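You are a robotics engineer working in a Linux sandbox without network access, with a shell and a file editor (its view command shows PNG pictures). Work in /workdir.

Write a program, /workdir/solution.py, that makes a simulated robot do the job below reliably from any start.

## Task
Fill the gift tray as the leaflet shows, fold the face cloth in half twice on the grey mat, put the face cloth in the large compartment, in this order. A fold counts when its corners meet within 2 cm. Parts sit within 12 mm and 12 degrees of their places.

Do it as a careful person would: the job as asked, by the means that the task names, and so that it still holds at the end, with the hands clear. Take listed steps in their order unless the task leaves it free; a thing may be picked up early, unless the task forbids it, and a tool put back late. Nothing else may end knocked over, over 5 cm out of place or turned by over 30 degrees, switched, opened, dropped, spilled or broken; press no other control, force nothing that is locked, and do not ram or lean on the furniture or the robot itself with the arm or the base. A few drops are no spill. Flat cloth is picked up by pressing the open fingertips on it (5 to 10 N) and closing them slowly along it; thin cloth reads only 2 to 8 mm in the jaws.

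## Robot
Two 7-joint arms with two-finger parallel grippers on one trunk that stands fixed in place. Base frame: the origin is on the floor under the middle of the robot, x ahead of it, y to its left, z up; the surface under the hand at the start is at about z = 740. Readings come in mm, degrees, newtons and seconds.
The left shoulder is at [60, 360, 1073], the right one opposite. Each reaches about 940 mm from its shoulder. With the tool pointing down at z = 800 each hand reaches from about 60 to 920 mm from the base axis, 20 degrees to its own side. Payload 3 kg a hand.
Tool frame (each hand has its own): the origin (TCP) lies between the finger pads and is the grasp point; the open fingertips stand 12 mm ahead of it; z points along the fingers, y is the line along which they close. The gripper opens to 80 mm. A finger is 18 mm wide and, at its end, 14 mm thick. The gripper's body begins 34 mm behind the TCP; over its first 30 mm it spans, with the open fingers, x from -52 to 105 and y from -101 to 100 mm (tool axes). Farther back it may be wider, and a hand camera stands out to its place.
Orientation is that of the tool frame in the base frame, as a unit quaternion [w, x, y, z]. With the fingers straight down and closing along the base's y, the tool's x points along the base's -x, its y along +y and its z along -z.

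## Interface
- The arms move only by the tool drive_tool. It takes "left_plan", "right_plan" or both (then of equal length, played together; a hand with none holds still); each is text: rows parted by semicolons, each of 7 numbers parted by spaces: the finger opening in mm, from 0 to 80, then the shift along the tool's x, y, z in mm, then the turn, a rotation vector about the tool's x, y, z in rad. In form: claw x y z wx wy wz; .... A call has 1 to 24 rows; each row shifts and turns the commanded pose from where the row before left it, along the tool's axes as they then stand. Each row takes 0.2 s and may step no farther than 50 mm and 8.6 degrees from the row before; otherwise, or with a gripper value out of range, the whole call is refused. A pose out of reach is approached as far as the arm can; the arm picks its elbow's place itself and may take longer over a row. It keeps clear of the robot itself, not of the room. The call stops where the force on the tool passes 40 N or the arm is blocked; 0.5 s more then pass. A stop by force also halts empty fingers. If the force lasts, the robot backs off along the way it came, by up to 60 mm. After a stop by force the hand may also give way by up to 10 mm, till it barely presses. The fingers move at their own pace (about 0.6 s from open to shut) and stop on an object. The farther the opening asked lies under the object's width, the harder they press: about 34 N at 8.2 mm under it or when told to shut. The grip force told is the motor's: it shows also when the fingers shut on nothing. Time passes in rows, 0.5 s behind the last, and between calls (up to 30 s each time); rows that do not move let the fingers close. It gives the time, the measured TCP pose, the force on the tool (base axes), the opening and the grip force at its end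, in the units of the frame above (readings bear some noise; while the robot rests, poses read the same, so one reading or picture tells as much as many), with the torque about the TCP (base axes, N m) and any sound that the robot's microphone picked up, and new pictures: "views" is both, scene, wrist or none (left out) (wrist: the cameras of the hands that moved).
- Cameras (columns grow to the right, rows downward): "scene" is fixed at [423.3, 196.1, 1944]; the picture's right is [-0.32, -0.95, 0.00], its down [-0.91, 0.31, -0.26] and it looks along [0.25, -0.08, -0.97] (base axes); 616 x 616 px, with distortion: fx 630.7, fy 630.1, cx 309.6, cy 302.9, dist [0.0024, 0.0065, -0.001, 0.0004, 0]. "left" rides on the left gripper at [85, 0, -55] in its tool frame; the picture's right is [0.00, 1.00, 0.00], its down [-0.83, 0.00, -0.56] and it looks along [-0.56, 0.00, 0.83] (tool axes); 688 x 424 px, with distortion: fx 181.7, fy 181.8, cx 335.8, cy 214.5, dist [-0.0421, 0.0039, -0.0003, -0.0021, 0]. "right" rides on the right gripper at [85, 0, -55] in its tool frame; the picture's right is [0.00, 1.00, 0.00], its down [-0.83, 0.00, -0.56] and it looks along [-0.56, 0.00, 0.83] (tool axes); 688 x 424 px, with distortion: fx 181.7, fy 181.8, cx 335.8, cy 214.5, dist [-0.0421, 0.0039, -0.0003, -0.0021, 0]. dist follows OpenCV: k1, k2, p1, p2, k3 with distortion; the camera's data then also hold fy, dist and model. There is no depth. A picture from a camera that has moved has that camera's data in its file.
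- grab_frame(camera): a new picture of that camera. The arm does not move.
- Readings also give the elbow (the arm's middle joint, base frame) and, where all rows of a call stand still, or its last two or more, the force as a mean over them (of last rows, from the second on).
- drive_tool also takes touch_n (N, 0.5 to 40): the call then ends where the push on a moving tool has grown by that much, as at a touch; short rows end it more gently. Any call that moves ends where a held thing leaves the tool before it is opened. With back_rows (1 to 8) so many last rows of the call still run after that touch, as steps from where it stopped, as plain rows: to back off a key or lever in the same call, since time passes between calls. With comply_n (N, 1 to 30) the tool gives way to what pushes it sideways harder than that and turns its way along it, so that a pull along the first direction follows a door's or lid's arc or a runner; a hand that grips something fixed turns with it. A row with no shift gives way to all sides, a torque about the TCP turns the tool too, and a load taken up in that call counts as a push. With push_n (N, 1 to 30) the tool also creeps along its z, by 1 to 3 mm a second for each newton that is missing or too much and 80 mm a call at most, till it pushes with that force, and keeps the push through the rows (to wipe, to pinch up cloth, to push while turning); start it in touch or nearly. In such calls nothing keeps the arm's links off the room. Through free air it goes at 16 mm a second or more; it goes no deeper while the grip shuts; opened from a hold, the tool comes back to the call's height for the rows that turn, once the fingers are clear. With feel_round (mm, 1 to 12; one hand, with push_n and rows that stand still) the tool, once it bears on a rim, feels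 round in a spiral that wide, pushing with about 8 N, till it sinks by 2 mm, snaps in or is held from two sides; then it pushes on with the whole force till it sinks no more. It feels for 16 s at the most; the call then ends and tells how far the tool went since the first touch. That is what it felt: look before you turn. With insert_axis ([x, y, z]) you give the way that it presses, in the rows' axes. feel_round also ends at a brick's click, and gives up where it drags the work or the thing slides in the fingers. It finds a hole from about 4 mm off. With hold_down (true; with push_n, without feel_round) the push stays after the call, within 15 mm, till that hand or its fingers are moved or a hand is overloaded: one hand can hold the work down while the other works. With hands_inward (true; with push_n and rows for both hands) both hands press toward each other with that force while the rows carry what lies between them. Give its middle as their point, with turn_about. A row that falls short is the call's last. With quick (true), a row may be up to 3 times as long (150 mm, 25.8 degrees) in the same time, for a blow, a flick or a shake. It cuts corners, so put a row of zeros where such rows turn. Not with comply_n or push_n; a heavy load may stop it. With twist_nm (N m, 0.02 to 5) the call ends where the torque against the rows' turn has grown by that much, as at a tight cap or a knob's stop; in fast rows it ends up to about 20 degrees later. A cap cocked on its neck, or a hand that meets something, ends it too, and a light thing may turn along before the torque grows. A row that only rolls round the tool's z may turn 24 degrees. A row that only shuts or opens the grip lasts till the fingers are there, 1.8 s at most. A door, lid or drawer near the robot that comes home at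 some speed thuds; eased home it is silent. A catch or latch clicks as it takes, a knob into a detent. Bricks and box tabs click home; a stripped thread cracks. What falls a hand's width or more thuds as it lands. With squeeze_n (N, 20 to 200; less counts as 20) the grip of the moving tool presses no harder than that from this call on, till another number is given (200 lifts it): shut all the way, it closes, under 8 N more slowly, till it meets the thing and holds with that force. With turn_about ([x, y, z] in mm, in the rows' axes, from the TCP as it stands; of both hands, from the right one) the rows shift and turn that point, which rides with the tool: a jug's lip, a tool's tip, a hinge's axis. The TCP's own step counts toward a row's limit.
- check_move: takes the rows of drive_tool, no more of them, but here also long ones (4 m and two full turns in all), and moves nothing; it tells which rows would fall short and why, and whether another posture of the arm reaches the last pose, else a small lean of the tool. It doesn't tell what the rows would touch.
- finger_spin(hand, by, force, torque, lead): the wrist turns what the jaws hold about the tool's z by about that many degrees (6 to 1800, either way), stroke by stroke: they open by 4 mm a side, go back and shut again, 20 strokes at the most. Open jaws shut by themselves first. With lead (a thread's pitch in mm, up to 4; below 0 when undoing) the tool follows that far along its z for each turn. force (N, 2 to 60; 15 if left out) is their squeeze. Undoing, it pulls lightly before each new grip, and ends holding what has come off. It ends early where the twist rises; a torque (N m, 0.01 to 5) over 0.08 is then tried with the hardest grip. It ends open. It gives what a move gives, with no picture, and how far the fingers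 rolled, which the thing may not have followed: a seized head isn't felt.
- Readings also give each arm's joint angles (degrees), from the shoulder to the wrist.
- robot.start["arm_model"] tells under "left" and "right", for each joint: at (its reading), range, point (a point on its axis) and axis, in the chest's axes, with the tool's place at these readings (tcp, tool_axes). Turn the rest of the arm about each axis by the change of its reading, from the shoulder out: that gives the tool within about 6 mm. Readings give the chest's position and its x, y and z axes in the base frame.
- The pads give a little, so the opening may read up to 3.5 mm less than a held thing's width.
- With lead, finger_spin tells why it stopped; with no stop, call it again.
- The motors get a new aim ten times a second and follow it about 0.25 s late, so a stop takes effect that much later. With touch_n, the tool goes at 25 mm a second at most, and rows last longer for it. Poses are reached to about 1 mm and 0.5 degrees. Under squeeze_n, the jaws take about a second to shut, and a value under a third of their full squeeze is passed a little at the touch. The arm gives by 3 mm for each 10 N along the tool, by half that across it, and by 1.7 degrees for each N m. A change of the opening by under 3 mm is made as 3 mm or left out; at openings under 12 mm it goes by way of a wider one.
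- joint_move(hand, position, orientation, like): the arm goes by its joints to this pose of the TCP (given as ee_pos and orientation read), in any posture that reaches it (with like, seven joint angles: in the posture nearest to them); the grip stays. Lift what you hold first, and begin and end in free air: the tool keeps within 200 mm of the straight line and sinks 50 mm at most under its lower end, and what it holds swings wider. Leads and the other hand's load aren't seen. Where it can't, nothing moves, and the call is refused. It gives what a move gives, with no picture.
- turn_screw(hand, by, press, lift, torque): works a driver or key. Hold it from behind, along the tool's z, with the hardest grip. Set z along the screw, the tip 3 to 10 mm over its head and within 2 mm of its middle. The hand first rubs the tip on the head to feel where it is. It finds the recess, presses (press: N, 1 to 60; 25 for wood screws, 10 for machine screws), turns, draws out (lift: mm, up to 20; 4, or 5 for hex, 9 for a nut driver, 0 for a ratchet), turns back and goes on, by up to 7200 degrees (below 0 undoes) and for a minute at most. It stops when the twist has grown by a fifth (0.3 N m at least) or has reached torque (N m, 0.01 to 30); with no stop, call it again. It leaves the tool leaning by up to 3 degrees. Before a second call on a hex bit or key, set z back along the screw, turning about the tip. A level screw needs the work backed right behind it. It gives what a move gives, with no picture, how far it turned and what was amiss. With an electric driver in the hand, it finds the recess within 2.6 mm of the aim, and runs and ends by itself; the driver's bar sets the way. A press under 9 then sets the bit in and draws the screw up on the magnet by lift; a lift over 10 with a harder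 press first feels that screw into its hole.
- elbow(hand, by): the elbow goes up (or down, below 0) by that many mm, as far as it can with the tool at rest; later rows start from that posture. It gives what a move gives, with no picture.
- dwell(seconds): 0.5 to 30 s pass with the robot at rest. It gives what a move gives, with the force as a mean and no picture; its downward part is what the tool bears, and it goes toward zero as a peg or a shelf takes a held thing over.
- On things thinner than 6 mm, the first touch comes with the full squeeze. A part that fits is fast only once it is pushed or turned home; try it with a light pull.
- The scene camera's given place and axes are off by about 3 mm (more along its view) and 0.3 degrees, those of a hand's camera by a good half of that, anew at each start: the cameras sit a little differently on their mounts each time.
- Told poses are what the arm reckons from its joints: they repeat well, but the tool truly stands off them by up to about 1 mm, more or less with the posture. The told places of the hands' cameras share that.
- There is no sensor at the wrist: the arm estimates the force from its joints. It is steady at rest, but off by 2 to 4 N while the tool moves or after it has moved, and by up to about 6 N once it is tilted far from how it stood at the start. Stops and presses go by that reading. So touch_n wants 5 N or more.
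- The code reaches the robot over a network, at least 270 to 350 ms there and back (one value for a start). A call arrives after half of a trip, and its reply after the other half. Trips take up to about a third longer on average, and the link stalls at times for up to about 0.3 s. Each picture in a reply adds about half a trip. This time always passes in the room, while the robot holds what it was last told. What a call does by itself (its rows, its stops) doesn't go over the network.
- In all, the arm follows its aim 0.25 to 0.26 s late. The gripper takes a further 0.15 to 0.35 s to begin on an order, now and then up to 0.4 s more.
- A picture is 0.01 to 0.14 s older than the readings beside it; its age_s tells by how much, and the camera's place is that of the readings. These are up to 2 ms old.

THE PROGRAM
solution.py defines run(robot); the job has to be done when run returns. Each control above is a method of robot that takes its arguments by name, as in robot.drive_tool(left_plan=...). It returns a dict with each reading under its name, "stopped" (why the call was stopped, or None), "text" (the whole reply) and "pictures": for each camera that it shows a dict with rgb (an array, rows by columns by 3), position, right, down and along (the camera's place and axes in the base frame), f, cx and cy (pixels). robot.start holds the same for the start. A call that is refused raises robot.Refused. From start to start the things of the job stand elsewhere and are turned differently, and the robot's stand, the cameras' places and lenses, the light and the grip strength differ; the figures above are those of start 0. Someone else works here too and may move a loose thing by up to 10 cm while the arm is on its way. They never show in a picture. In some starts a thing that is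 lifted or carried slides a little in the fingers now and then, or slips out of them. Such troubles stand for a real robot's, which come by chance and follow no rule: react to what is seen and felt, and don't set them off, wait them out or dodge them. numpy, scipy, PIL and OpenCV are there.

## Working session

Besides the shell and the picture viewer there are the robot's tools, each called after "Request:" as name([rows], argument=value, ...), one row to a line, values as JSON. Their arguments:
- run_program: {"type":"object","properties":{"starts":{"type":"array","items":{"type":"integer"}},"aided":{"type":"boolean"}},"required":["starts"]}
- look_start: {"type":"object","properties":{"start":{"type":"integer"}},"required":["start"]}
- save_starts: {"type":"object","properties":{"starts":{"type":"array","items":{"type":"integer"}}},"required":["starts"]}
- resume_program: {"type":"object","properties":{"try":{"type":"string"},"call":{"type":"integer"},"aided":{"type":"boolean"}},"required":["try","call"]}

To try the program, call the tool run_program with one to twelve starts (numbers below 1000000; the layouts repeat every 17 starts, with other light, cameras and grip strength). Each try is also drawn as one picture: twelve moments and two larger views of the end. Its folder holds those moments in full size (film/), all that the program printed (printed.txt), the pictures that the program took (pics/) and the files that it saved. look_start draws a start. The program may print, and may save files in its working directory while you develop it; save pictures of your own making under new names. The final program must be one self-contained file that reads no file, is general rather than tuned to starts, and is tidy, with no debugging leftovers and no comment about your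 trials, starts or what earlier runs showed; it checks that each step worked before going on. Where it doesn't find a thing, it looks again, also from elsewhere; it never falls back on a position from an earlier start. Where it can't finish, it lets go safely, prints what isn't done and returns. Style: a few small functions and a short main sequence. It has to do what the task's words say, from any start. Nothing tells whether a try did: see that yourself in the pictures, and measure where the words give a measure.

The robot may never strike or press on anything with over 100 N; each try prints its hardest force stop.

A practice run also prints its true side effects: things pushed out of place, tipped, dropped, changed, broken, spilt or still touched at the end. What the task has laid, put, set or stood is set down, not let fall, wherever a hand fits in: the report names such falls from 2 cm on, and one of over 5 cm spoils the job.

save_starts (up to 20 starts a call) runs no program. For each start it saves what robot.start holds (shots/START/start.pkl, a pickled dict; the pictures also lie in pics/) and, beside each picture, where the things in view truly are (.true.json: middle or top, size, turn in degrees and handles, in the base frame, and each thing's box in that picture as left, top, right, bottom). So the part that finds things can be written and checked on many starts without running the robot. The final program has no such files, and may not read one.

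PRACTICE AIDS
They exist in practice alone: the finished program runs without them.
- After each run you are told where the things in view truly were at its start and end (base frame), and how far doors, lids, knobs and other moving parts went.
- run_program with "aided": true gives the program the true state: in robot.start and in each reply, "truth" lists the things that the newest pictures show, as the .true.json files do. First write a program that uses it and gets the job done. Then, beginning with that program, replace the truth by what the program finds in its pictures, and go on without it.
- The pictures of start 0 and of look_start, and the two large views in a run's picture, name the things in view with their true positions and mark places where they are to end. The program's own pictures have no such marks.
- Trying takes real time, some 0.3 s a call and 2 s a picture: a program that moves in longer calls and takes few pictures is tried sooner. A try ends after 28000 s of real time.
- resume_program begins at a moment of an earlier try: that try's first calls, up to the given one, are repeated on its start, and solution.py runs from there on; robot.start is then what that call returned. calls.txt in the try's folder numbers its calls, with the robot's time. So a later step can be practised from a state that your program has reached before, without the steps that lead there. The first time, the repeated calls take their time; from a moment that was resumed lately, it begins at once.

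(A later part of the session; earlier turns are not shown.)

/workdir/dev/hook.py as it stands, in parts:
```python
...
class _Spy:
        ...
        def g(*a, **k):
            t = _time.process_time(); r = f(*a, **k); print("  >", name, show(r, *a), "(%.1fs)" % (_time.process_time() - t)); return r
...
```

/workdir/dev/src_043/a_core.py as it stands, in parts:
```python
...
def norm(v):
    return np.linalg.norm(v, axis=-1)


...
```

Request:
run_program(starts=[301,303,307,340,342,344,346,348,350,352], aided=true)

```text
start 301: the program ran to its end; ended at 805 s after 345 calls; force stops 0; side effects: none; picture: runs/044_start301/film.png
truly, at the start (base frame, mm): soap dish middle [659.0, 259.0, 752.0], turned 106.0 degrees; gift soap middle [486.0, 356.0, 752.0], turned -130.0 degrees; lip balm stick middle [572.0, 267.0, 770.0], turned -71.0 degrees; face cloth middle [694.0, -43.0, 762.0], its own corners [[699.0, 24.0, 748.0], [638.0, -45.0, 745.0], [725.0, -183.0, 745.0], [754.0, 28.0, 746.0]], 35% lying open; grey mat top [655.0, -10.0, 742.0], turned -90.0 degrees; large compartment top [578.0, -325.0, 746.0], turned -90.0 degrees; side wall middle [622.0, 432.0, 768.0], turned -90.0 degrees; long divider middle [667.0, 432.0, 768.0], turned -90.0 degrees; side wall middle [577.0, 432.0, 768.0], turned -90.0 degrees; long divider middle [712.0, 432.0, 768.0], turned -90.0 degrees; gift tray middle [625.0, -325.0, 754.0], turned -90.0 degrees; board holder middle [645.0, 432.0, 749.0], turned -90.0 degrees; thumb nut middle [495.0, 595.0, 748.0], turned -90.0 degrees; gift tray leaflet middle [949.0, -85.0, 873.0], turned -90.0 degrees; brown mailer left inner wall middle [580.0, -554.0, 741.0], turned to -0.0 degrees (shut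 90.0, open 0.0); brown mailer left wall top middle [580.0, -585.0, 741.0], turned to -0.0 degrees (shut 90.0, open 0.0)
truly, at the end (base frame, mm): soap dish middle [719.0, -306.0, 758.0], turned 90.0 degrees; gift soap middle [719.0, -307.0, 774.0], turned 90.0 degrees; lip balm stick middle [719.0, -392.0, 776.0], turned -63.0 degrees; face cloth middle [581.0, -333.0, 759.0], its own corners [[516.0, -273.0, 749.0], [518.0, -271.0, 754.0], [520.0, -263.0, 763.0], [516.0, -278.0, 774.0]], 26% lying open; grey mat top [655.0, -10.0, 742.0], turned -90.0 degrees; large compartment top [578.0, -325.0, 746.0], turned -90.0 degrees; side wall middle [622.0, 432.0, 768.0], turned -90.0 degrees; side wall middle [577.0, 432.0, 768.0], turned -90.0 degrees; long divider middle [667.0, 432.0, 768.0], turned -90.0 degrees; long divider middle [712.0, 432.0, 768.0], turned -90.0 degrees; board holder middle [645.0, 432.0, 749.0], turned -90.0 degrees; brown mailer left inner wall middle [580.0, -554.0, 741.0], turned to -0.0 degrees (shut 90.0, open 0.0); brown mailer left wall top middle [580.0, -585.0, 741.0], turned to -0.0 degrees (shut 90.0, open 0.0); gift tray middle [625.0, -325.0, 754.0], turned -90.0 degrees; brown mailer left outer wall middle [580.0, -617.0, 741.0], turned to -0.0 degrees (shut 90.0, open 0.0); thumb nut middle [495.0, 595.0, 748.0], turned -90.0 degrees
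truly, parts that move: brown mailer left inner wall turns from 90 (shut) to 0 (open) degrees: -0 at the start, -0 to -0 on the way, -0 at the end; brown mailer left wall top turns from 90 (shut) to 0 (open) degrees: -0 at the start, -0 to -0 on the way, -0 at the end; brown mailer left back ear turns from 90 (shut) to 0 (open) degrees: 0 at the start, 0 to 0 on the way, 0 at the end; brown mailer left lid wing turns from 90 (shut) to 0 (open) degrees: 0 at the start, 0 to 0 on the way, 0 at the end; brown mailer left outer wall turns from 90 (shut) to 0 (open) degrees: -0 at the start, -0 to -0 on the way, -0 at the end; brown mailer left front ear turns from 90 (shut) to 0 (open) degrees: -0 at the start, -0 to -0 on the way, -0 at the end; brown mailer back wall turns from 90 (shut) to 0 (open) degrees: -0 at the start, -0 to -0 on the way, -0 at the end; brown mailer front wall turns from 90 (shut) to 0 (open) degrees: 0 at the start, 0 to 0 on the way, 0 at the end
G slide 264 [[264,0],[263,-2]] by [[-23, 13], [-4, 16]] (0.1s)
G fold 10 [[1,4],[-1,10]] (0.1s)
G short0 10 [[1,4],[-1,10]] (0.0s)
G short10 10 [[1,4],[-1,10]] (0.0s)
G fold 13 [[1,3],[1,10],[-4,-3]] (0.0s)
G short11 13 [[1,3],[1,10],[-4,-3]] (0.0s)
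G short12 15 [[2,2],[4,10],[0,-5]] (0.0s)
Done.
REAL 1301

start 303: the program ran to its end; ended at 1008 s after 431 calls; force stops 0; side effects: none; picture: runs/044_start303/film.png
truly, at the start (base frame, mm): soap dish middle [763.0, 302.0, 752.0], turned -177.0 degrees; gift soap middle [527.0, 364.0, 752.0], turned 163.0 degrees; lip balm stick middle [610.0, 268.0, 770.0], turned 166.0 degrees; face cloth middle [690.0, 43.0, 764.0], its own corners [[711.0, 112.0, 750.0], [642.0, 53.0, 745.0], [693.0, -93.0, 745.0], [765.0, 100.0, 746.0]], 32% lying open; grey mat top [705.0, 40.0, 742.0], turned -90.0 degrees; large compartment top [628.0, -275.0, 746.0], turned -90.0 degrees; gift tray middle [675.0, -275.0, 754.0], turned -90.0 degrees; side wall middle [627.0, 482.0, 768.0], turned -90.0 degrees; side wall middle [672.0, 482.0, 768.0], turned -90.0 degrees
truly, at the end (base frame, mm): soap dish middle [769.0, -256.0, 758.0], turned 90.0 degrees; gift soap middle [769.0, -256.0, 774.0], turned 90.0 degrees; lip balm stick middle [768.0, -341.0, 776.0], turned 165.0 degrees; face cloth middle [630.0, -282.0, 759.0], its own corners [[568.0, -219.0, 749.0], [568.0, -210.0, 757.0], [566.0, -220.0, 760.0], [564.0, -228.0, 773.0]], 27% lying open; grey mat top [705.0, 40.0, 742.0], turned -90.0 degrees; large compartment top [628.0, -275.0, 746.0], turned -90.0 degrees; side wall middle [627.0, 482.0, 768.0], turned -90.0 degrees; side wall middle [672.0, 482.0, 768.0], turned -90.0 degrees; long divider middle [717.0, 482.0, 768.0], turned -90.0 degrees; brown mailer left inner wall middle [630.0, -504.0, 741.0], turned to -0.0 degrees (shut 90.0, open 0.0); brown mailer left wall top middle [630.0, -535.0, 741.0], turned to -0.0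 degrees (shut 90.0, open 0.0); board holder middle [695.0, 482.0, 749.0], turned -90.0 degrees; long divider middle [762.0, 482.0, 768.0], turned -90.0 degrees; brown mailer left outer wall middle [630.0, -567.0, 741.0], turned to -0.0 degrees (shut 90.0, open 0.0); brown mailer left front ear middle [550.0, -578.0, 741.0], turned to -0.0 degrees (shut 90.0, open 0.0); brown mailer left back ear middle [709.0, -578.0, 741.0], turned to 0.0 degrees (shut 90.0, open 0.0)
truly, parts that move: brown mailer left inner wall turns from 90 (shut) to 0 (open) degrees: -0 at the start, -0 to -0 on the way, -0 at the end; brown mailer left wall top turns from 90 (shut) to 0 (open) degrees: -0 at the start, -0 to -0 on the way, -0 at the end; brown mailer left outer wall turns from 90 (shut) to 0 (open) degrees: -0 at the start, -0 to -0 on the way, -0 at the end; brown mailer left back ear turns from 90 (shut) to 0 (open) degrees: 0 at the start, 0 to 0 on the way, 0 at the end; brown mailer left lid wing turns from 90 (shut) to 0 (open) degrees: 0 at the start, 0 to 0 on the way, 0 at the end; brown mailer left front ear turns from 90 (shut) to 0 (open) degrees: -0 at the start, -0 to -0 on the way, -0 at the end; brown mailer front wall turns from 90 (shut) to 0 (open) degrees: 0 at the start, 0 to 0 on the way, 0 at the end; brown mailer back wall turns from 90 (shut) to 0 (open) degrees: -0 at the start, -0 to -0 on the way, -0 at the end
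hand): the held thing left the tool; the commanded pose is now the measured one
Looking again: stopped in row 4 (right hand): the held thing left the tool; the commanded pose is now the measured one
G slide 265 [[263,-11],[265,0]] by [[2, -3], [1, -3]] (0.0s)
G fold 14 [[-4,6],[2,14]] (0.1s)
G short-1 14 [[-4,6],[2,14]] (0.0s)
G short14 14 [[-4,6],[2,14]] (0.0s)
G fold 11 [[-4,6],[-5,0],[-6,-5]] (0.1s)
G short10 11 [[-4,6],[-5,0],[-6,-5]] (0.0s)
G short17 18 [[0,9],[-2,-1],[-4,-9]] (0.0s)
Done.
REAL 1558

start 307: the program ran to its end; ended at 789 s after 343 calls; force stops 0; side effects: none; picture: runs/044_start307/film.png
truly, at the start (base frame, mm): soap dish middle [617.0, 251.0, 752.0], turned 155.0 degrees; gift soap middle [502.0, 270.0, 752.0], turned 153.0 degrees; lip balm stick middle [773.0, 238.0, 770.0], turned -96.0 degrees; face cloth middle [685.0, -49.0, 763.0], its own corners [[700.0, 23.0, 748.0], [628.0, -42.0, 745.0], [690.0, -184.0, 745.0], [762.0, 5.0, 745.0]], 32% lying open; grey mat top [655.0, -10.0, 742.0], turned -90.0 degrees; large compartment top [578.0, -325.0, 746.0], turned -90.0 degrees; gift tray middle [625.0, -325.0, 754.0], turned -90.0 degrees; side wall middle [577.0, 432.0, 768.0], turned -90.0 degrees; side wall middle [622.0, 432.0, 768.0], turned -90.0 degrees; long divider middle [667.0, 432.0, 768.0], turned -90.0 degrees; board holder middle [645.0, 432.0, 749.0], turned -90.0 degrees; long divider middle [712.0, 432.0, 768.0], turned -90.0 degrees; gift tray leaflet middle [940.0, -109.0, 873.0], turned -93.0 degrees; brown mailer left inner wall middle [580.0, -554.0, 741.0], turned to -0.0 degrees (shut 90.0, open 0.0); brown mailer left wall top middle [580.0, -585.0, 741.0], turned to -0.0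 degrees (shut 90.0, open 0.0); brown mailer left outer wall middle [580.0, -617.0, 741.0], turned to -0.0 degrees (shut 90.0, open 0.0)
truly, at the end (base frame, mm): soap dish middle [719.0, -306.0, 758.0], turned -90.0 degrees; gift soap middle [719.0, -305.0, 774.0], turned 90.0 degrees; lip balm stick middle [719.0, -390.0, 776.0], turned -96.0 degrees; face cloth middle [584.0, -329.0, 759.0], its own corners [[524.0, -267.0, 749.0], [529.0, -260.0, 753.0], [528.0, -254.0, 759.0], [527.0, -264.0, 773.0]], 26% lying open; grey mat top [655.0, -10.0, 742.0], turned -90.0 degrees; large compartment top [578.0, -325.0, 746.0], turned -90.0 degrees; side wall middle [622.0, 432.0, 768.0], turned -90.0 degrees; side wall middle [577.0, 432.0, 768.0], turned -90.0 degrees; long divider middle [667.0, 432.0, 768.0], turned -90.0 degrees; long divider middle [712.0, 432.0, 768.0], turned -90.0 degrees; board holder middle [645.0, 432.0, 749.0], turned -90.0 degrees; brown mailer left inner wall middle [580.0, -554.0, 741.0], turned to -0.0 degrees (shut 90.0, open 0.0); brown mailer left wall top middle [580.0, -585.0, 741.0], turned to -0.0 degrees (shut 90.0, open 0.0); gift tray middle [625.0, -325.0, 754.0], turned -90.0 degrees; brown mailer left outer wall middle [580.0, -617.0, 741.0], turned to -0.0 degrees (shut 90.0, open 0.0); thumb nut middle [495.0, 595.0, 748.0], turned -90.0 degrees
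truly, parts that move: brown mailer left inner wall turns from 90 (shut) to 0 (open) degrees: -0 at the start, -0 to -0 on the way, -0 at the end; brown mailer left wall top turns from 90 (shut) to 0 (open) degrees: -0 at the start, -0 to -0 on the way, -0 at the end; brown mailer left outer wall turns from 90 (shut) to 0 (open) degrees: -0 at the start, -0 to -0 on the way, -0 at the end; brown mailer left back ear turns from 90 (shut) to 0 (open) degrees: 0 at the start, 0 to 0 on the way, 0 at the end; brown mailer left lid wing turns from 90 (shut) to 0 (open) degrees: 0 at the start, 0 to 0 on the way, 0 at the end; brown mailer left front ear turns from 90 (shut) to 0 (open) degrees: -0 at the start, -0 to -0 on the way, -0 at the end; brown mailer back wall turns from 90 (shut) to 0 (open) degrees: -0 at the start, -0 to -0 on the way, -0 at the end; brown mailer front wall turns from 90 (shut) to 0 (open) degrees: 0 at the start, 0 to 0 on the way, 0 at the end
G slide 264 [[261,-3],[264,0]] by [[-20, 6], [-2, 10]] (0.1s)
G fold 17 [[-1,6],[-4,17]] (0.1s)
G short-0 17 [[-1,6],[-4,17]] (0.0s)
G short14 17 [[-1,6],[-4,17]] (0.0s)
G fold 16 [[1,10],[-2,16],[-3,4]] (0.0s)
G short12 16 [[1,10],[-2,16],[-3,4]] (0.0s)
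G short10 13 [[5,7],[4,13],[3,3]] (0.0s)
Done.
REAL 1244

start 340: the program ran to its end; ended at 799 s after 344 calls; force stops 0; side effects: none; picture: runs/044_start340/film.png
truly, at the start (base frame, mm): soap dish middle [870.0, 426.0, 752.0], turned -58.0 degrees; gift soap middle [736.0, 364.0, 752.0], turned -3.0 degrees; lip balm stick middle [582.0, 407.0, 770.0], turned -60.0 degrees; face cloth middle [677.0, 124.0, 764.0], its own corners [[686.0, 186.0, 746.0], [627.0, 113.0, 745.0], [721.0, -12.0, 745.0], [746.0, 189.0, 745.0]], 32% lying open; grey mat top [705.0, 90.0, 742.0], turned -90.0 degrees; large compartment top [628.0, -225.0, 746.0], turned -90.0 degrees; gift tray middle [675.0, -225.0, 754.0], turned -90.0 degrees; side wall middle [627.0, 532.0, 768.0], turned -90.0 degrees; brown mailer left inner wall middle [630.0, -454.0, 741.0], turned to -0.0 degrees (shut 90.0, open 0.0); side wall middle [672.0, 532.0, 768.0], turned -90.0 degrees; brown mailer left wall top middle [630.0, -485.0, 741.0], turned to -0.0 degrees (shut 90.0, open 0.0); long divider middle [717.0, 532.0, 768.0], turned -90.0 degrees; gift tray leaflet middle [999.0, 15.0, 873.0], turned -90.0 degrees; board holder middle [695.0, 532.0, 749.0], turned -90.0 degrees; long divider middle [762.0, 532.0, 768.0], turned -90.0 degrees; brown mailer left outer wall middle [630.0, -517.0, 741.0], turned to -0.0 degrees (shut 90.0, open 0.0)
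truly, at the end (base frame, mm): soap dish middle [769.0, -207.0, 758.0], turned -90.0 degrees; gift soap middle [769.0, -205.0, 774.0], turned -91.0 degrees; lip balm stick middle [769.0, -292.0, 776.0], turned -61.0 degrees; face cloth middle [630.0, -233.0, 759.0], its own corners [[562.0, -175.0, 749.0], [566.0, -170.0, 754.0], [563.0, -168.0, 759.0], [560.0, -183.0, 773.0]], 27% lying open; grey mat top [705.0, 90.0, 742.0], turned -90.0 degrees; large compartment top [629.0, -225.0, 746.0], turned -90.0 degrees; side wall middle [627.0, 532.0, 768.0], turned -90.0 degrees; side wall middle [672.0, 532.0, 768.0], turned -90.0 degrees; brown mailer left inner wall middle [630.0, -454.0, 741.0], turned to -0.0 degrees (shut 90.0, open 0.0); brown mailer left wall top middle [630.0, -485.0, 741.0], turned to -0.0 degrees (shut 90.0, open 0.0); long divider middle [717.0, 532.0, 768.0], turned -90.0 degrees; brown mailer left outer wall middle [630.0, -517.0, 741.0], turned to -0.0 degrees (shut 90.0, open 0.0); brown mailer left front ear middle [550.0, -528.0, 741.0], turned to -0.0 degrees (shut 90.0, open 0.0); board holder middle [695.0, 532.0, 749.0], turned -90.0 degrees; brown mailer left back ear middle [709.0, -528.0, 741.0], turned to 0.0 degrees (shut 90.0, open 0.0); long divider middle [763.0, 532.0, 768.0], turned -90.0 degrees
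truly, parts that move: brown mailer left inner wall turns from 90 (shut) to 0 (open) degrees: -0 at the start, -0 to -0 on the way, -0 at the end; brown mailer left wall top turns from 90 (shut) to 0 (open) degrees: -0 at the start, -0 to -0 on the way, -0 at the end; brown mailer left outer wall turns from 90 (shut) to 0 (open) degrees: -0 at the start, -0 to -0 on the way, -0 at the end; brown mailer left front ear turns from 90 (shut) to 0 (open) degrees: -0 at the start, -0 to -0 on the way, -0 at the end; brown mailer left back ear turns from 90 (shut) to 0 (open) degrees: 0 at the start, 0 to 0 on the way, 0 at the end; brown mailer left lid wing turns from 90 (shut) to 0 (open) degrees: 0 at the start, 0 to 0 on the way, 0 at the end; brown mailer front wall turns from 90 (shut) to 0 (open) degrees: 0 at the start, 0 to 0 on the way, 0 at the end; brown mailer back wall turns from 90 (shut) to 0 (open) degrees: -0 at the start, -0 to -0 on the way, -0 at the end
G slide 264 [[264,-4],[263,-4]] by [[-34, 22], [-9, 27]] (0.1s)
G fold 11 [[3,3],[0,11]] (0.1s)
G short0 11 [[3,3],[0,11]] (0.0s)
G short10 11 [[3,3],[0,11]] (0.0s)
G fold 12 [[4,3],[1,6],[-2,-6]] (0.0s)
G short11 12 [[4,3],[1,6],[-2,-6]] (0.0s)
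G short13 15 [[4,5],[1,7],[-2,-8]] (0.0s)
Done.
REAL 1311

start 342: the program ran to its end; ended at 864 s after 366 calls; force stops 0; side effects: none; picture: runs/044_start342/film.png
truly, at the start (base frame, mm): soap dish middle [806.0, 407.0, 752.0], turned -154.0 degrees; gift soap middle [502.0, 398.0, 752.0], turned 93.0 degrees; lip balm stick middle [610.0, 352.0, 770.0], turned -97.0 degrees; face cloth middle [652.0, 39.0, 764.0], its own corners [[669.0, 112.0, 749.0], [605.0, 48.0, 745.0], [676.0, -91.0, 745.0], [729.0, 98.0, 745.0]], 31% lying open; grey mat top [655.0, 90.0, 742.0], turned -90.0 degrees; large compartment top [578.0, -225.0, 746.0], turned -90.0 degrees; gift tray middle [625.0, -225.0, 754.0], turned -90.0 degrees; side wall middle [577.0, 532.0, 768.0], turned -90.0 degrees; side wall middle [622.0, 532.0, 768.0], turned -90.0 degrees; long divider middle [667.0, 532.0, 768.0], turned -90.0 degrees; board holder middle [645.0, 532.0, 749.0], turned -90.0 degrees; long divider middle [712.0, 532.0, 768.0], turned -90.0 degrees; brown mailer left inner wall middle [580.0, -454.0, 741.0], turned to -0.0 degrees (shut 90.0, open 0.0); brown mailer left wall top middle [580.0, -485.0, 741.0], turned to -0.0 degrees (shut 90.0, open 0.0); gift tray leaflet middle [951.0, -13.0, 873.0], turned -90.0 degrees; brown mailer left outer wall middle [580.0, -517.0, 741.0], turned to -0.0 degrees (shut 90.0, open 0.0)
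truly, at the end (base frame, mm): soap dish middle [720.0, -206.0, 758.0], turned -90.0 degrees; gift soap middle [717.0, -205.0, 774.0], turned 90.0 degrees; lip balm stick middle [718.0, -291.0, 776.0], turned -97.0 degrees; face cloth middle [577.0, -233.0, 759.0], its own corners [[513.0, -173.0, 749.0], [511.0, -171.0, 754.0], [514.0, -163.0, 761.0], [512.0, -177.0, 773.0]], 26% lying open; grey mat top [655.0, 90.0, 742.0], turned -90.0 degrees; large compartment top [578.0, -225.0, 746.0], turned -90.0 degrees; side wall middle [622.0, 532.0, 768.0], turned -90.0 degrees; side wall middle [577.0, 532.0, 768.0], turned -90.0 degrees; long divider middle [667.0, 532.0, 768.0], turned -90.0 degrees; long divider middle [712.0, 532.0, 768.0], turned -90.0 degrees; brown mailer left wall top middle [580.0, -485.0, 741.0], turned to -0.0 degrees (shut 90.0, open 0.0); brown mailer left inner wall middle [580.0, -454.0, 741.0], turned to -0.0 degrees (shut 90.0, open 0.0); board holder middle [645.0, 532.0, 749.0], turned -90.0 degrees; brown mailer left outer wall middle [580.0, -517.0, 741.0], turned to -0.0 degrees (shut 90.0, open 0.0); brown mailer left back ear middle [659.0, -528.0, 741.0], turned to 0.0 degrees (shut 90.0, open 0.0); brown mailer left front ear middle [500.0, -528.0, 741.0], turned to -0.0 degrees (shut 90.0, open 0.0)
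truly, parts that move: brown mailer left inner wall turns from 90 (shut) to 0 (open) degrees: -0 at the start, -0 to -0 on the way, -0 at the end; brown mailer left wall top turns from 90 (shut) to 0 (open) degrees: -0 at the start, -0 to -0 on the way, -0 at the end; brown mailer left outer wall turns from 90 (shut) to 0 (open) degrees: -0 at the start, -0 to -0 on the way, -0 at the end; brown mailer left front ear turns from 90 (shut) to 0 (open) degrees: -0 at the start, -0 to -0 on the way, -0 at the end; brown mailer left back ear turns from 90 (shut) to 0 (open) degrees: 0 at the start, 0 to 0 on the way, 0 at the end; brown mailer left lid wing turns from 90 (shut) to 0 (open) degrees: 0 at the start, 0 to 0 on the way, 0 at the end; brown mailer back wall turns from 90 (shut) to 0 (open) degrees: -0 at the start, -0 to -0 on the way, -0 at the end; brown mailer front wall turns from 90 (shut) to 0 (open) degrees: 0 at the start, 0 to 0 on the way, 0 at the end
Looking again: stopped in row 5 (right hand): the held thing left the tool; the commanded pose is now the measured one
G fold 11 [[-4,4],[2,11]] (0.1s)
G short-2 11 [[-4,4],[2,11]] (0.0s)
G short12 11 [[-4,4],[2,11]] (0.0s)
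G fold 13 [[-3,4],[-3,8],[-5,-5]] (0.0s)
G short12 13 [[-3,4],[-3,8],[-5,-5]] (0.0s)
G short13 14 [[-2,2],[1,10],[-1,-4]] (0.0s)
Done.
REAL 1276

start 344: the program ran to its end; ended at 944 s after 423 calls; force stops 0; side effects: none; picture: runs/044_start344/film.png
truly, at the start (base frame, mm): soap dish middle [788.0, 217.0, 752.0], turned -8.0 degrees; gift soap middle [633.0, 234.0, 752.0], turned 96.0 degrees; lip balm stick middle [593.0, 310.0, 770.0], turned 96.0 degrees; face cloth middle [763.0, 12.0, 763.0], its own corners [[795.0, 73.0, 748.0], [708.0, 30.0, 745.0], [721.0, -113.0, 745.0], [853.0, 44.0, 747.0]], 32% lying open; grey mat top [705.0, -10.0, 742.0], turned -90.0 degrees; large compartment top [628.0, -325.0, 746.0], turned -90.0 degrees; side wall middle [627.0, 432.0, 768.0], turned -90.0 degrees; side wall middle [672.0, 432.0, 768.0], turned -90.0 degrees; gift tray middle [675.0, -325.0, 754.0], turned -90.0 degrees; long divider middle [717.0, 432.0, 768.0], turned -90.0 degrees; board holder middle [695.0, 432.0, 749.0], turned -90.0 degrees; long divider middle [762.0, 432.0, 768.0], turned -90.0 degrees
truly, at the end (base frame, mm): soap dish middle [768.0, -304.0, 758.0], turned -91.0 degrees; gift soap middle [770.0, -304.0, 774.0], turned 90.0 degrees; lip balm stick middle [769.0, -392.0, 776.0], turned 62.0 degrees; face cloth middle [630.0, -332.0, 760.0], its own corners [[562.0, -274.0, 749.0], [565.0, -272.0, 754.0], [564.0, -264.0, 760.0], [561.0, -277.0, 772.0]], 26% lying open; grey mat top [705.0, -10.0, 742.0], turned -90.0 degrees; large compartment top [628.0, -325.0, 746.0], turned -90.0 degrees; side wall middle [627.0, 432.0, 768.0], turned -90.0 degrees; side wall middle [672.0, 432.0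, 768.0], turned -90.0 degrees; long divider middle [717.0, 432.0, 768.0], turned -90.0 degrees; board holder middle [695.0, 432.0, 749.0], turned -90.0 degrees; brown mailer left inner wall middle [630.0, -554.0, 741.0], turned to -0.0 degrees (shut 90.0, open 0.0); long divider middle [762.0, 432.0, 768.0], turned -90.0 degrees; brown mailer left wall top middle [630.0, -585.0, 741.0], turned to -0.0 degrees (shut 90.0, open 0.0); thumb nut middle [545.0, 595.0, 748.0], turned -90.0 degrees; gift tray middle [675.0, -325.0, 754.0], turned -90.0 degrees; brown mailer left outer wall middle [630.0, -617.0, 741.0], turned to -0.0 degrees (shut 90.0, open 0.0)
truly, parts that move: brown mailer left inner wall turns from 90 (shut) to 0 (open) degrees: -0 at the start, -0 to -0 on the way, -0 at the end; brown mailer left wall top turns from 90 (shut) to 0 (open) degrees: -0 at the start, -0 to -0 on the way, -0 at the end; brown mailer left back ear turns from 90 (shut) to 0 (open) degrees: 0 at the start, 0 to 0 on the way, 0 at the end; brown mailer left lid wing turns from 90 (shut) to 0 (open) degrees: 0 at the start, 0 to 0 on the way, 0 at the end; brown mailer left outer wall turns from 90 (shut) to 0 (open) degrees: -0 at the start, -0 to -0 on the way, -0 at the end; brown mailer left front ear turns from 90 (shut) to 0 (open) degrees: -0 at the start, -0 to -0 on the way, -0 at the end; brown mailer back wall turns from 90 (shut) to 0 (open) degrees: -0 at the start, -0 to -0 on the way, -0 at the end; brown mailer lid turns from 90 (shut) to 0 (open) degrees: -0 at the start, -0 to -0 on the way, -0 at the end
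(left hand): the held thing left the tool; the commanded pose is now the measured one
Looking again: stopped in row 4 (right hand): the held thing left the tool; the commanded pose is now the measured one
G slide 265 [[264,-2],[265,-2]] by [[-20, 15], [-2, 20]] (0.0s)
G fold 13 [[1,2],[0,13]] (0.1s)
G short0 13 [[1,2],[0,13]] (0.0s)
G short12 13 [[1,2],[0,13]] (0.0s)
G fold 14 [[1,1],[1,14],[-2,0]] (0.0s)
G short12 14 [[1,1],[1,14],[-2,0]] (0.0s)
G short12 13 [[3,2],[2,10],[-1,-3]] (0.0s)
Done.
REAL 1473

start 346: the program ran to its end; ended at 776 s after 343 calls; force stops 0; side effects: none; picture: runs/044_start346/film.png
truly, at the start (base frame, mm): soap dish middle [698.0, 213.0, 752.0], turned 88.0 degrees; gift soap middle [600.0, 202.0, 752.0], turned 57.0 degrees; lip balm stick middle [809.0, 247.0, 770.0], turned 98.0 degrees; face cloth middle [727.0, -23.0, 764.0], its own corners [[764.0, 47.0, 747.0], [679.0, -2.0, 745.0], [674.0, -145.0, 745.0], [820.0, 0.0, 747.0]], 32% lying open; grey mat top [655.0, -60.0, 742.0], turned -90.0 degrees; large compartment top [578.0, -375.0, 746.0], turned -90.0 degrees; thumb nut middle [495.0, 545.0, 748.0], turned -90.0 degrees; gift tray middle [625.0, -375.0, 754.0], turned -90.0 degrees; short divider middle [555.0, 830.0, 768.0], turned 0.0 degrees; slab mould base middle [645.0, 650.0, 784.0], turned -90.0 degrees; short divider middle [555.0, 870.0, 768.0], turned 0.0 degrees; side wall middle [577.0, 382.0, 768.0], turned -90.0 degrees; board holder middle [555.0, 890.0, 749.0], turned 0.0 degrees; side wall middle [622.0, 382.0, 768.0], turned -90.0 degrees; board holder middle [645.0, 382.0, 749.0], turned -90.0 degrees; long divider middle [667.0, 382.0, 768.0], turned -90.0 degrees
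truly, at the end (base frame, mm): soap dish middle [718.0, -356.0, 758.0], turned -90.0 degrees; gift soap middle [718.0, -356.0, 774.0], turned -90.0 degrees; lip balm stick middle [719.0, -440.0, 776.0], turned 97.0 degrees; face cloth middle [583.0, -376.0, 759.0], its own corners [[530.0, -314.0, 749.0], [525.0, -301.0, 755.0], [522.0, -301.0, 760.0], [524.0, -311.0, 772.0]], 27% lying open; grey mat top [655.0, -60.0, 742.0], turned -90.0 degrees; large compartment top [578.0, -375.0, 746.0], turned -90.0 degrees; side wall middle [622.0, 382.0, 768.0], turned -90.0 degrees; side wall middle [577.0, 382.0, 768.0], turned -90.0 degrees; long divider middle [667.0, 382.0, 768.0], turned -90.0 degrees; long divider middle [712.0, 382.0, 768.0], turned -90.0 degrees; board holder middle [645.0, 382.0, 749.0], turned -90.0 degrees; gift tray middle [625.0, -375.0, 754.0], turned -90.0 degrees; thumb nut middle [495.0, 545.0, 748.0], turned -90.0 degrees; brown mailer left inner wall middle [580.0, -604.0, 741.0], turned to -0.0 degrees (shut 90.0, open 0.0); brown mailer left wall top middle [580.0, -635.0, 741.0], turned to -0.0 degrees (shut 90.0, open 0.0); slab mould base middle [645.0, 650.0, 784.0], turned -90.0 degrees
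truly, parts that move: brown mailer left inner wall turns from 90 (shut) to 0 (open) degrees: -0 at the start, -0 to -0 on the way, -0 at the end; brown mailer left wall top turns from 90 (shut) to 0 (open) degrees: -0 at the start, -0 to -0 on the way, -0 at the end; brown mailer left back ear turns from 90 (shut) to 0 (open) degrees: 0 at the start, 0 to 0 on the way, 0 at the end; brown mailer left lid wing turns from 90 (shut) to 0 (open) degrees: 0 at the start, 0 to 0 on the way, 0 at the end; brown mailer left outer wall turns from 90 (shut) to 0 (open) degrees: -0 at the start, -0 to -0 on the way, -0 at the end; brown mailer left front ear turns from 90 (shut) to 0 (open) degrees: -0 at the start, -0 to -0 on the way, -0 at the end; brown mailer back wall turns from 90 (shut) to 0 (open) degrees: -0 at the start, -0 to -0 on the way, -0 at the end; brown mailer tuck flap turns from 90 (shut) to 0 (open) degrees: -0 at the start, -0 to -0 on the way, -0 at the end
G slide 266 [[266,-7],[264,1]] by [[-22, 5], [-6, 9]] (0.1s)
G fold 11 [[-10,6],[-3,11]] (0.1s)
G short-2 11 [[-10,6],[-3,11]] (0.0s)
G short10 11 [[-10,6],[-3,11]] (0.0s)
G fold 13 [[-9,9],[-10,9],[-10,1]] (0.0s)
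G short7 13 [[-9,9],[-10,9],[-10,1]] (0.0s)
G short9 15 [[-5,13],[-8,13],[-6,3]] (0.0s)
Done.
REAL 1211

start 348: the program ran to its end; ended at 817 s after 359 calls; force stops 0; side effects: none; picture: runs/044_start348/film.png
truly, at the start (base frame, mm): soap dish middle [529.0, 305.0, 752.0], turned -127.0 degrees; gift soap middle [840.0, 340.0, 752.0], turned 38.0 degrees; lip balm stick middle [705.0, 322.0, 770.0], turned 58.0 degrees; face cloth middle [657.0, 42.0, 763.0], its own corners [[676.0, 109.0, 745.0], [604.0, 56.0, 745.0], [653.0, -94.0, 745.0], [740.0, 98.0, 746.0]], 34% lying open; grey mat top [655.0, 40.0, 742.0], turned -90.0 degrees; large compartment top [578.0, -275.0, 746.0], turned -90.0 degrees; gift tray middle [625.0, -275.0, 754.0], turned -90.0 degrees; side wall middle [577.0, 482.0, 768.0], turned -90.0 degrees; side wall middle [622.0, 482.0, 768.0], turned -90.0 degrees; long divider middle [667.0, 482.0, 768.0], turned -90.0 degrees; board holder middle [645.0, 482.0, 749.0], turned -90.0 degrees; long divider middle [712.0, 482.0, 768.0], turned -90.0 degrees; brown mailer left inner wall middle [580.0, -504.0, 741.0], turned to -0.0 degrees (shut 90.0, open 0.0); brown mailer left wall top middle [580.0, -535.0, 741.0], turned to -0.0 degrees (shut 90.0, open 0.0); thumb nut middle [495.0, 645.0, 748.0], turned -90.0 degrees; brown mailer left outer wall middle [580.0, -567.0, 741.0], turned to -0.0 degrees (shut 90.0, open 0.0)
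truly, at the end (base frame, mm): soap dish middle [719.0, -256.0, 758.0], turned -90.0 degrees; gift soap middle [720.0, -255.0, 774.0], turned 90.0 degrees; lip balm stick middle [718.0, -341.0, 776.0], turned 58.0 degrees; face cloth middle [580.0, -282.0, 759.0], its own corners [[516.0, -220.0, 749.0], [520.0, -210.0, 755.0], [515.0, -219.0, 760.0], [515.0, -227.0, 773.0]], 26% lying open; grey mat top [655.0, 40.0, 742.0], turned -90.0 degrees; large compartment top [578.0, -275.0, 746.0], turned -90.0 degrees; side wall middle [622.0, 482.0, 768.0], turned -90.0 degrees; side wall middle [577.0, 482.0, 768.0], turned -90.0 degrees; long divider middle [667.0, 482.0, 768.0], turned -90.0 degrees; long divider middle [712.0, 482.0, 768.0], turned -90.0 degrees; board holder middle [645.0, 482.0, 749.0], turned -90.0 degrees; brown mailer left inner wall middle [580.0, -504.0, 741.0], turned to -0.0 degrees (shut 90.0, open 0.0); brown mailer left wall top middle [580.0, -535.0, 741.0], turned to -0.0 degrees (shut 90.0, open 0.0); brown mailer left outer wall middle [580.0, -567.0, 741.0], turned to -0.0 degrees (shut 90.0, open 0.0); brown mailer left back ear middle [659.0, -578.0, 741.0], turned to 0.0 degrees (shut 90.0, open 0.0); brown mailer left front ear middle [500.0, -578.0, 741.0], turned to -0.0 degrees (shut 90.0, open 0.0)
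truly, parts that move: brown mailer left inner wall turns from 90 (shut) to 0 (open) degrees: -0 at the start, -0 to -0 on the way, -0 at the end; brown mailer left wall top turns from 90 (shut) to 0 (open) degrees: -0 at the start, -0 to -0 on the way, -0 at the end; brown mailer left outer wall turns from 90 (shut) to 0 (open) degrees: -0 at the start, -0 to -0 on the way, -0 at the end; brown mailer left back ear turns from 90 (shut) to 0 (open) degrees: 0 at the start, 0 to 0 on the way, 0 at the end; brown mailer left lid wing turns from 90 (shut) to 0 (open) degrees: 0 at the start, 0 to 0 on the way, 0 at the end; brown mailer left front ear turns from 90 (shut) to 0 (open) degrees: -0 at the start, -0 to -0 on the way, -0 at the end; brown mailer back wall turns from 90 (shut) to 0 (open) degrees: -0 at the start, -0 to -0 on the way, -0 at the end; brown mailer front wall turns from 90 (shut) to 0 (open) degrees: 0 at the start, 0 to 0 on the way, 0 at the end
G slide 263 [[263,16],[258,16]] by [[-12, -33], [0, 22]] (0.1s)
G fold 17 [[-1,7],[-4,17]] (0.1s)
G short-1 17 [[-1,7],[-4,17]] (0.0s)
G short16 17 [[-1,7],[-4,17]] (0.0s)
G fold 8 [[-1,8],[-3,5],[-1,0]] (0.0s)
G short8 8 [[-1,8],[-3,5],[-1,0]] (0.0s)
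G short16 17 [[4,10],[-1,1],[-1,-7]] (0.0s)
Done.
REAL 1333

start 350: the program ran to its end; ended at 784 s after 343 calls; force stops 0; side effects: none; picture: runs/044_start350/film.png
truly, at the start (base frame, mm): soap dish middle [597.0, 230.0, 752.0], turned 91.0 degrees; gift soap middle [495.0, 250.0, 752.0], turned 164.0 degrees; lip balm stick middle [725.0, 250.0, 770.0], turned 128.0 degrees; face cloth middle [716.0, -45.0, 762.0], its own corners [[731.0, 21.0, 748.0], [662.0, -37.0, 745.0], [722.0, -184.0, 745.0], [785.0, 18.0, 745.0]], 34% lying open; grey mat top [655.0, -10.0, 742.0], turned -90.0 degrees; large compartment top [578.0, -325.0, 746.0], turned -90.0 degrees; side wall middle [577.0, 432.0, 768.0], turned -90.0 degrees; side wall middle [622.0, 432.0, 768.0], turned -90.0 degrees; long divider middle [667.0, 432.0, 768.0], turned -90.0 degrees; board holder middle [645.0, 432.0, 749.0], turned -90.0 degrees; gift tray middle [625.0, -325.0, 754.0], turned -90.0 degrees; long divider middle [712.0, 432.0, 768.0], turned -90.0 degrees
truly, at the end (base frame, mm): soap dish middle [717.0, -306.0, 758.0], turned 89.0 degrees; gift soap middle [715.0, -306.0, 774.0], turned 89.0 degrees; lip balm stick middle [714.0, -392.0, 776.0], turned 129.0 degrees; face cloth middle [574.0, -333.0, 759.0], its own corners [[508.0, -275.0, 749.0], [512.0, -272.0, 754.0], [512.0, -263.0, 760.0], [507.0, -276.0, 772.0]], 26% lying open; grey mat top [655.0, -10.0, 742.0], turned -90.0 degrees; large compartment top [574.0, -324.0, 746.0], turned -91.0 degrees; side wall middle [622.0, 432.0, 768.0], turned -90.0 degrees; side wall middle [577.0, 432.0, 768.0], turned -90.0 degrees; long divider middle [667.0, 432.0, 768.0], turned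 -90.0 degrees; long divider middle [712.0, 432.0, 768.0], turned -90.0 degrees; board holder middle [645.0, 432.0, 749.0], turned -90.0 degrees; brown mailer left inner wall middle [580.0, -554.0, 741.0], turned to -0.0 degrees (shut 90.0, open 0.0); brown mailer left wall top middle [580.0, -585.0, 741.0], turned to -0.0 degrees (shut 90.0, open 0.0); gift tray middle [621.0, -324.0, 754.0], turned -91.0 degrees; brown mailer left outer wall middle [580.0, -617.0, 741.0], turned to -0.0 degrees (shut 90.0, open 0.0); thumb nut middle [495.0, 595.0, 748.0], turned -90.0 degrees
truly, parts that move: brown mailer left inner wall turns from 90 (shut) to 0 (open) degrees: -0 at the start, -0 to -0 on the way, -0 at the end; brown mailer left wall top turns from 90 (shut) to 0 (open) degrees: -0 at the start, -0 to -0 on the way, -0 at the end; brown mailer left back ear turns from 90 (shut) to 0 (open) degrees: 0 at the start, 0 to 0 on the way, 0 at the end; brown mailer left lid wing turns from 90 (shut) to 0 (open) degrees: 0 at the start, 0 to 0 on the way, 0 at the end; brown mailer left outer wall turns from 90 (shut) to 0 (open) degrees: -0 at the start, -0 to -0 on the way, -0 at the end; brown mailer left front ear turns from 90 (shut) to 0 (open) degrees: -0 at the start, -0 to -0 on the way, -0 at the end; brown mailer back wall turns from 90 (shut) to 0 (open) degrees: -0 at the start, -0 to -0 on the way, -0 at the end; brown mailer front wall turns from 90 (shut) to 0 (open) degrees: 0 at the start, 0 to 0 on the way, 0 at the end
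G slide 264 [[262,-3],[264,-2]] by [[-24, 19], [0, 21]] (0.1s)
G fold 11 [[3,4],[1,11]] (0.1s)
G short-0 11 [[3,4],[1,11]] (0.0s)
G short12 11 [[3,4],[1,11]] (0.0s)
G fold 14 [[4,3],[2,14],[-3,2]] (0.0s)
G short12 14 [[4,3],[2,14],[-3,2]] (0.0s)
G short12 13 [[4,3],[4,12],[-1,-1]] (0.0s)
Done.
REAL 1267

start 352: the program ran to its end; ended at 905 s after 388 calls; force stops 0; side effects: none; picture: runs/044_start352/film.png
truly, at the start (base frame, mm): soap dish middle [659.0, 259.0, 752.0], turned 106.0 degrees; gift soap middle [486.0, 356.0, 752.0], turned -130.0 degrees; lip balm stick middle [572.0, 267.0, 770.0], turned -71.0 degrees; face cloth middle [694.0, -43.0, 762.0], its own corners [[699.0, 24.0, 748.0], [638.0, -45.0, 745.0], [725.0, -183.0, 745.0], [754.0, 28.0, 746.0]], 35% lying open; grey mat top [655.0, -10.0, 742.0], turned -90.0 degrees; large compartment top [578.0, -325.0, 746.0], turned -90.0 degrees; gift tray middle [625.0, -325.0, 754.0], turned -90.0 degrees; side wall middle [577.0, 432.0, 768.0], turned -90.0 degrees; side wall middle [622.0, 432.0, 768.0], turned -90.0 degrees; long divider middle [667.0, 432.0, 768.0], turned -90.0 degrees; long divider middle [712.0, 432.0, 768.0], turned -90.0 degrees; board holder middle [645.0, 432.0, 749.0], turned -90.0 degrees; brown mailer left inner wall middle [580.0, -554.0, 741.0], turned to -0.0 degrees (shut 90.0, open 0.0); brown mailer left wall top middle [580.0, -585.0, 741.0], turned to -0.0 degrees (shut 90.0, open 0.0); thumb nut middle [495.0, 595.0, 748.0], turned -90.0 degrees; brown mailer left outer wall middle [580.0, -617.0, 741.0], turned to -0.0 degrees (shut 90.0, open 0.0)
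truly, at the end (base frame, mm): soap dish middle [717.0, -306.0, 758.0], turned 90.0 degrees; gift soap middle [720.0, -304.0, 774.0], turned 90.0 degrees; lip balm stick middle [718.0, -390.0, 776.0], turned -71.0 degrees; face cloth middle [586.0, -330.0, 759.0], its own corners [[522.0, -268.0, 749.0], [530.0, -257.0, 754.0], [525.0, -264.0, 759.0], [521.0, -274.0, 773.0]], 27% lying open; grey mat top [655.0, -10.0, 742.0], turned -90.0 degrees; large compartment top [578.0, -325.0, 746.0], turned -90.0 degrees; side wall middle [622.0, 432.0, 768.0], turned -90.0 degrees; side wall middle [577.0, 432.0, 768.0], turned -90.0 degrees; long divider middle [667.0, 432.0, 768.0], turned -90.0 degrees; long divider middle [712.0, 432.0, 768.0], turned -90.0 degrees; board holder middle [645.0, 432.0, 749.0], turned -90.0 degrees; brown mailer left inner wall middle [580.0, -554.0, 741.0], turned to -0.0 degrees (shut 90.0, open 0.0); brown mailer left wall top middle [580.0, -585.0, 741.0], turned to -0.0 degrees (shut 90.0, open 0.0); gift tray middle [625.0, -325.0, 754.0], turned -90.0 degrees; brown mailer left outer wall middle [580.0, -617.0, 741.0], turned to -0.0 degrees (shut 90.0, open 0.0); thumb nut middle [495.0, 595.0, 748.0], turned -90.0 degrees
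truly, parts that move: brown mailer left inner wall turns from 90 (shut) to 0 (open) degrees: -0 at the start, -0 to -0 on the way, -0 at the end; brown mailer left wall top turns from 90 (shut) to 0 (open) degrees: -0 at the start, -0 to -0 on the way, -0 at the end; brown mailer left outer wall turns from 90 (shut) to 0 (open) degrees: -0 at the start, -0 to -0 on the way, -0 at the end; brown mailer left back ear turns from 90 (shut) to 0 (open) degrees: 0 at the start, 0 to 0 on the way, 0 at the end; brown mailer left lid wing turns from 90 (shut) to 0 (open) degrees: 0 at the start, 0 to 0 on the way, 0 at the end; brown mailer left front ear turns from 90 (shut) to 0 (open) degrees: -0 at the start, -0 to -0 on the way, -0 at the end; brown mailer back wall turns from 90 (shut) to 0 (open) degrees: -0 at the start, -0 to -0 on the way, -0 at the end; brown mailer lid turns from 90 (shut) to 0 (open) degrees: -0 at the start, -0 to -0 on the way, -0 at the end
Looking again: the hand did not get to the gift soap
G slide 264 [[264,-7],[262,-5]] by [[-54, 4], [-10, 18]] (0.1s)
G fold 11 [[2,8],[1,11]] (0.1s)
G short-0 11 [[2,8],[1,11]] (0.0s)
G short11 11 [[2,8],[1,11]] (0.0s)
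G fold 9 [[2,9],[1,8],[0,1]] (0.0s)
G short8 9 [[2,9],[1,8],[0,1]] (0.0s)
G short14 19 [[8,11],[3,4],[-1,-6]] (0.0s)
Done.
REAL 1410
```

```bash
cd /workdir; grep -n "gift tray (" runs/044_start350/log.txt | cut -c1-260; n=$(grep -n "gift tray (" runs/044_start350/log.txt | sed -n 2p | cut -d: -f1); sed -n "$((n-10)),$((n+4))p" runs/044_start350/log.txt | cut -c1-230; echo; n=$(grep -n "did not get" runs/044_start352/log.txt | head -1 | cut -d: -f1); sed -n "$((n-8)),$((n+3))p" runs/044_start352/log.txt | cut -c1-230
```

```text
1:soap dish ([597, 230, 752], 91, 0) gift soap ([495, 250, 752], 164, 0) lip balm ([725, 250, 770], 128, 0) gift tray ([625, -325, 754], -90, 0) cloth [[731,21,748],[662,-37,745],[722,-184,745],[785,18,745]] 0.34 799.0
207: #159 t362 r481 r[ 713.2 -391.1  789.4] a[90  0 -1] F[2 2 1] w20.1 j23,-26  stopped in row 9 (right hand): it sank and bears again, or is held from two sides; the com soap dish ([717, -306, 758], 89, 0) gift soap ([715, -306, 774], 89, 0) lip balm ([713, -
 #152 t338 r446 r[601.2 123.2 782.1] a[90  0  0] F[2 2 1] w42.9 j26,-29   
 #153 t340 r448 r[601.4 123.  782.3] a[90  0  0] F[1 2 1] w20.1 j26,-29   
 #154 t347 r456 r[ 718.5 -360.5  858. ] a[90  0  0] F[-1  1  0] w20.1 j27,-23   lip balm ([719, -360, 845], 128, 1)
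 #155 look right lip balm ([718, -360, 845], 128, 1)
  > ring_shift [-0.2 -0.5  0. ] ERR [-0.2 -1.2  0. ] (0.0s)
  > hang 0.0 (0.0s)
 #156 t349 r461 r[ 719.3 -391.2  858.7] a[90  0  0] F[0 1 0] w20.1 j27,-22   lip balm ([719, -391, 845], 128, 1)
 #157 t351 r463 r[ 719.3 -391.2  810.1] a[90  0  0] F[0 1 0] w20.1 j24,-25   lip balm ([719, -391, 797], 128, 1)
 #158 t354 r467 r[ 719.6 -391.8  789.4] a[90  0  0] F[1 1 0] w20.1 j23,-26  stopped in row 11 (right hand): touch lip balm ([719, -392, 776], 128, 1)
  > set_down 3.1 (0.0s)
 #159 t362 r481 r[ 713.2 -391.1  789.4] a[90  0 -1] F[2 2 1] w20.1 j23,-26  stopped in row 9 (right hand): it sank and bears again, or is held from two sides; the com soap dish ([717, -306, 758], 89, 0) gift soap ([715, -306, 774]
 #160 t363 r482 r[ 713.2 -391.1  789.4] a[90  0 -1] F[1 2 0] w30.0 j23,-26   lip balm ([714, -392, 776], 129, 0)
 #161 t365 r483 r[ 713.4 -391.6  849. ] a[90  0 -1] F[ 1  0 -1] w30.0 j25,-23   
 #162 t368 r487 r[ 718.8 -389.9  850.9] a[172   0   0] F[1 1 1] w79.4 j39,-35   
 #163 look right 

  > locate gift soap [486.3 354.9 752. ] yaw 51 tilt 0 ERR [ 0.3 -1.1  0. ] 0.7 (0.1s)
  > locate lip balm [574.6 266.  770. ] yaw -60 tilt 0 ERR [ 2.6 -1.   0. ] 10.7 (1.2s)
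  > choose_grip [486.3 354.9 758. ] [50.7  6.3  7.7] op 64.0 clear 13 end [563.8 119.4 760. ] [-9.3  9.9 -1.6] (1.6s)
  > route [[486.0, 355.0, 798.0], [504.0, 229.0, 798.0], [564.0, 119.0, 798.0]] (0.2s)
 #81 t180 r247 l[485.6 354.5 850.3] a[51  6  8] F[ 2 -2  0] w64.5 j-3,-28   
 #82 look left 
 #83 t184 r253 l[485.8 354.6 782.1] a[51  6  8] F[ 0 -2 -2] w64.5 j-12,-40   gift soap ([519, 291, 752], -114, 0)
 #84 t186 r255 l[486.5 354.2 777.5] a[50  6  8] F[ 1 -1 -1] w64.5 j-12,-40  stopped in row 3 (left hand): touch c gift soap ([520, 291, 752], -114, 0)
Looking again: the hand did not get to the gift soap
 #85 t188 r257 l[486.6 355.2 777.4] a[50  7  8] F[ 0 -1 -1] w78.3 j-12,-40   gift soap ([521, 289, 752], -114, 0)
 #86 t189 r259 l[485.9 354.9 850.5] a[50  6  8] F[ 3 -1 -1] w78.3 j-3,-27   
 #87 t192 r262 l[ 610.9  471.5 1018.6] a[0 0 0] F[ 1 -2 -2] w78.3 j-4,1   
```

```bash
cd /workdir && grep -h "^Looking\|^Starting" runs/044*/log.txt | cut -c1-110 | sort | uniq -c; grep -h "> set_down" runs/044*/log.txt | awk '{print $3}' | sort -n | tr '\n' ' '; python3 - <<'EOF'
import glob,re,numpy as np
for f in sorted(glob.glob('/workdir/runs/044*/log.txt')):
    m=max((np.linalg.norm([int(x) for x in g.split()]),l[:100]) for l in open(f) for g in re.findall(r' F\[(.*?)\]',l))
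    print(f.split('/')[-2],'%.0f'%m[0],m[1].strip())
EOF
```

```text
      1 Looking again: stopped in row 11 (right hand): the held thing left the tool; the commanded pose is now the mea
      2 Looking again: stopped in row 4 (right hand): the held thing left the tool; the commanded pose is now the meas
      1 Looking again: stopped in row 5 (right hand): the held thing left the tool; the commanded pose is now the meas
      1 Looking again: stopped in row 9 (left hand): the held thing left the tool; the commanded pose is now the measu
      1 Looking again: the hand did not get to the gift soap
-1.9 -1.1 -0.5 -0.4 -0.3 -0.3 -0.3 -0.2 -0.2 -0.2 -0.1 -0.1 -0.1 -0.1 0.0 0.0 0.0 0.0 0.1 0.1 0.1 0.1 0.1 0.1 0.1 0.1 0.1 0.1 0.2 0.2 0.2 0.2 0.2 0.2 0.3 0.3 0.3 0.4 0.5 0.5 0.6 0.6 0.6 0.7 0.7 0.7 0.8 0.9 1.0 1.1 1.1 1.2 1.3 1.3 2.0 2.2 2.3 3.1 3.6 5.1 5.7 7.6 044_start301 12 #319 t742 r1176 r[539.9   2.7 760.8] a[3 0 9] F[-2 -3 11] w49.2 j20,-14
044_start303 10 #334 t776 r1163 l[778.9 141.6 757. ] a[-92  -5   0] F[-4  1  7] w42.5 j24,-24 r[771.9 -90.3 756.9]
044_start307 9 #180 t405 r547 l[667.7  25.5 759.3] a[-77   5   1] F[-7  0  6] w8.2 j5,-13 r[ 714.9 -159.2  757.5]
044_start340 10 #318 t739 r1191 r[586.3  61.4 760.7] a[3 0 9] F[-4 -2  9] w48.9 j26,-24
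044_start342 10 #341 t807 r1176 r[536.9  80.2 767.7] a[0 1 9] F[ 3  1 10] w8.8 j22,-20
044_start344 11 #398 t889 r1382 r[592.2  19.7 766.7] a[2 0 9] F[ 0 -5 10] w9.0 j21,-15   cloth [[525,119,745],[526,
044_start346 10 #317 t715 r1095 r[542.6 -27.6 760.4] a[ 1  0 10] F[-4 -3  9] w49.4 j16,-4
044_start348 11 #334 t761 r1235 r[539.2  59.4 764.9] a[-1  1  9] F[ 5 -3  9] w7.8 j20,-17   cloth [[473,160,745],[4
044_start350 10 #318 t728 r1164 r[540.7  24.5 767.8] a[2 0 9] F[ 2 -5  9] w8.2 j20,-15   cloth [[473,122,745],[477,
044_start352 11 #242 t561 r848 l[505.6  95.5 757.7] a[-90   0   0] F[ 4 -7  8] w0.0 j18,-29 r[ 507.3 -109.1  757.5]
```

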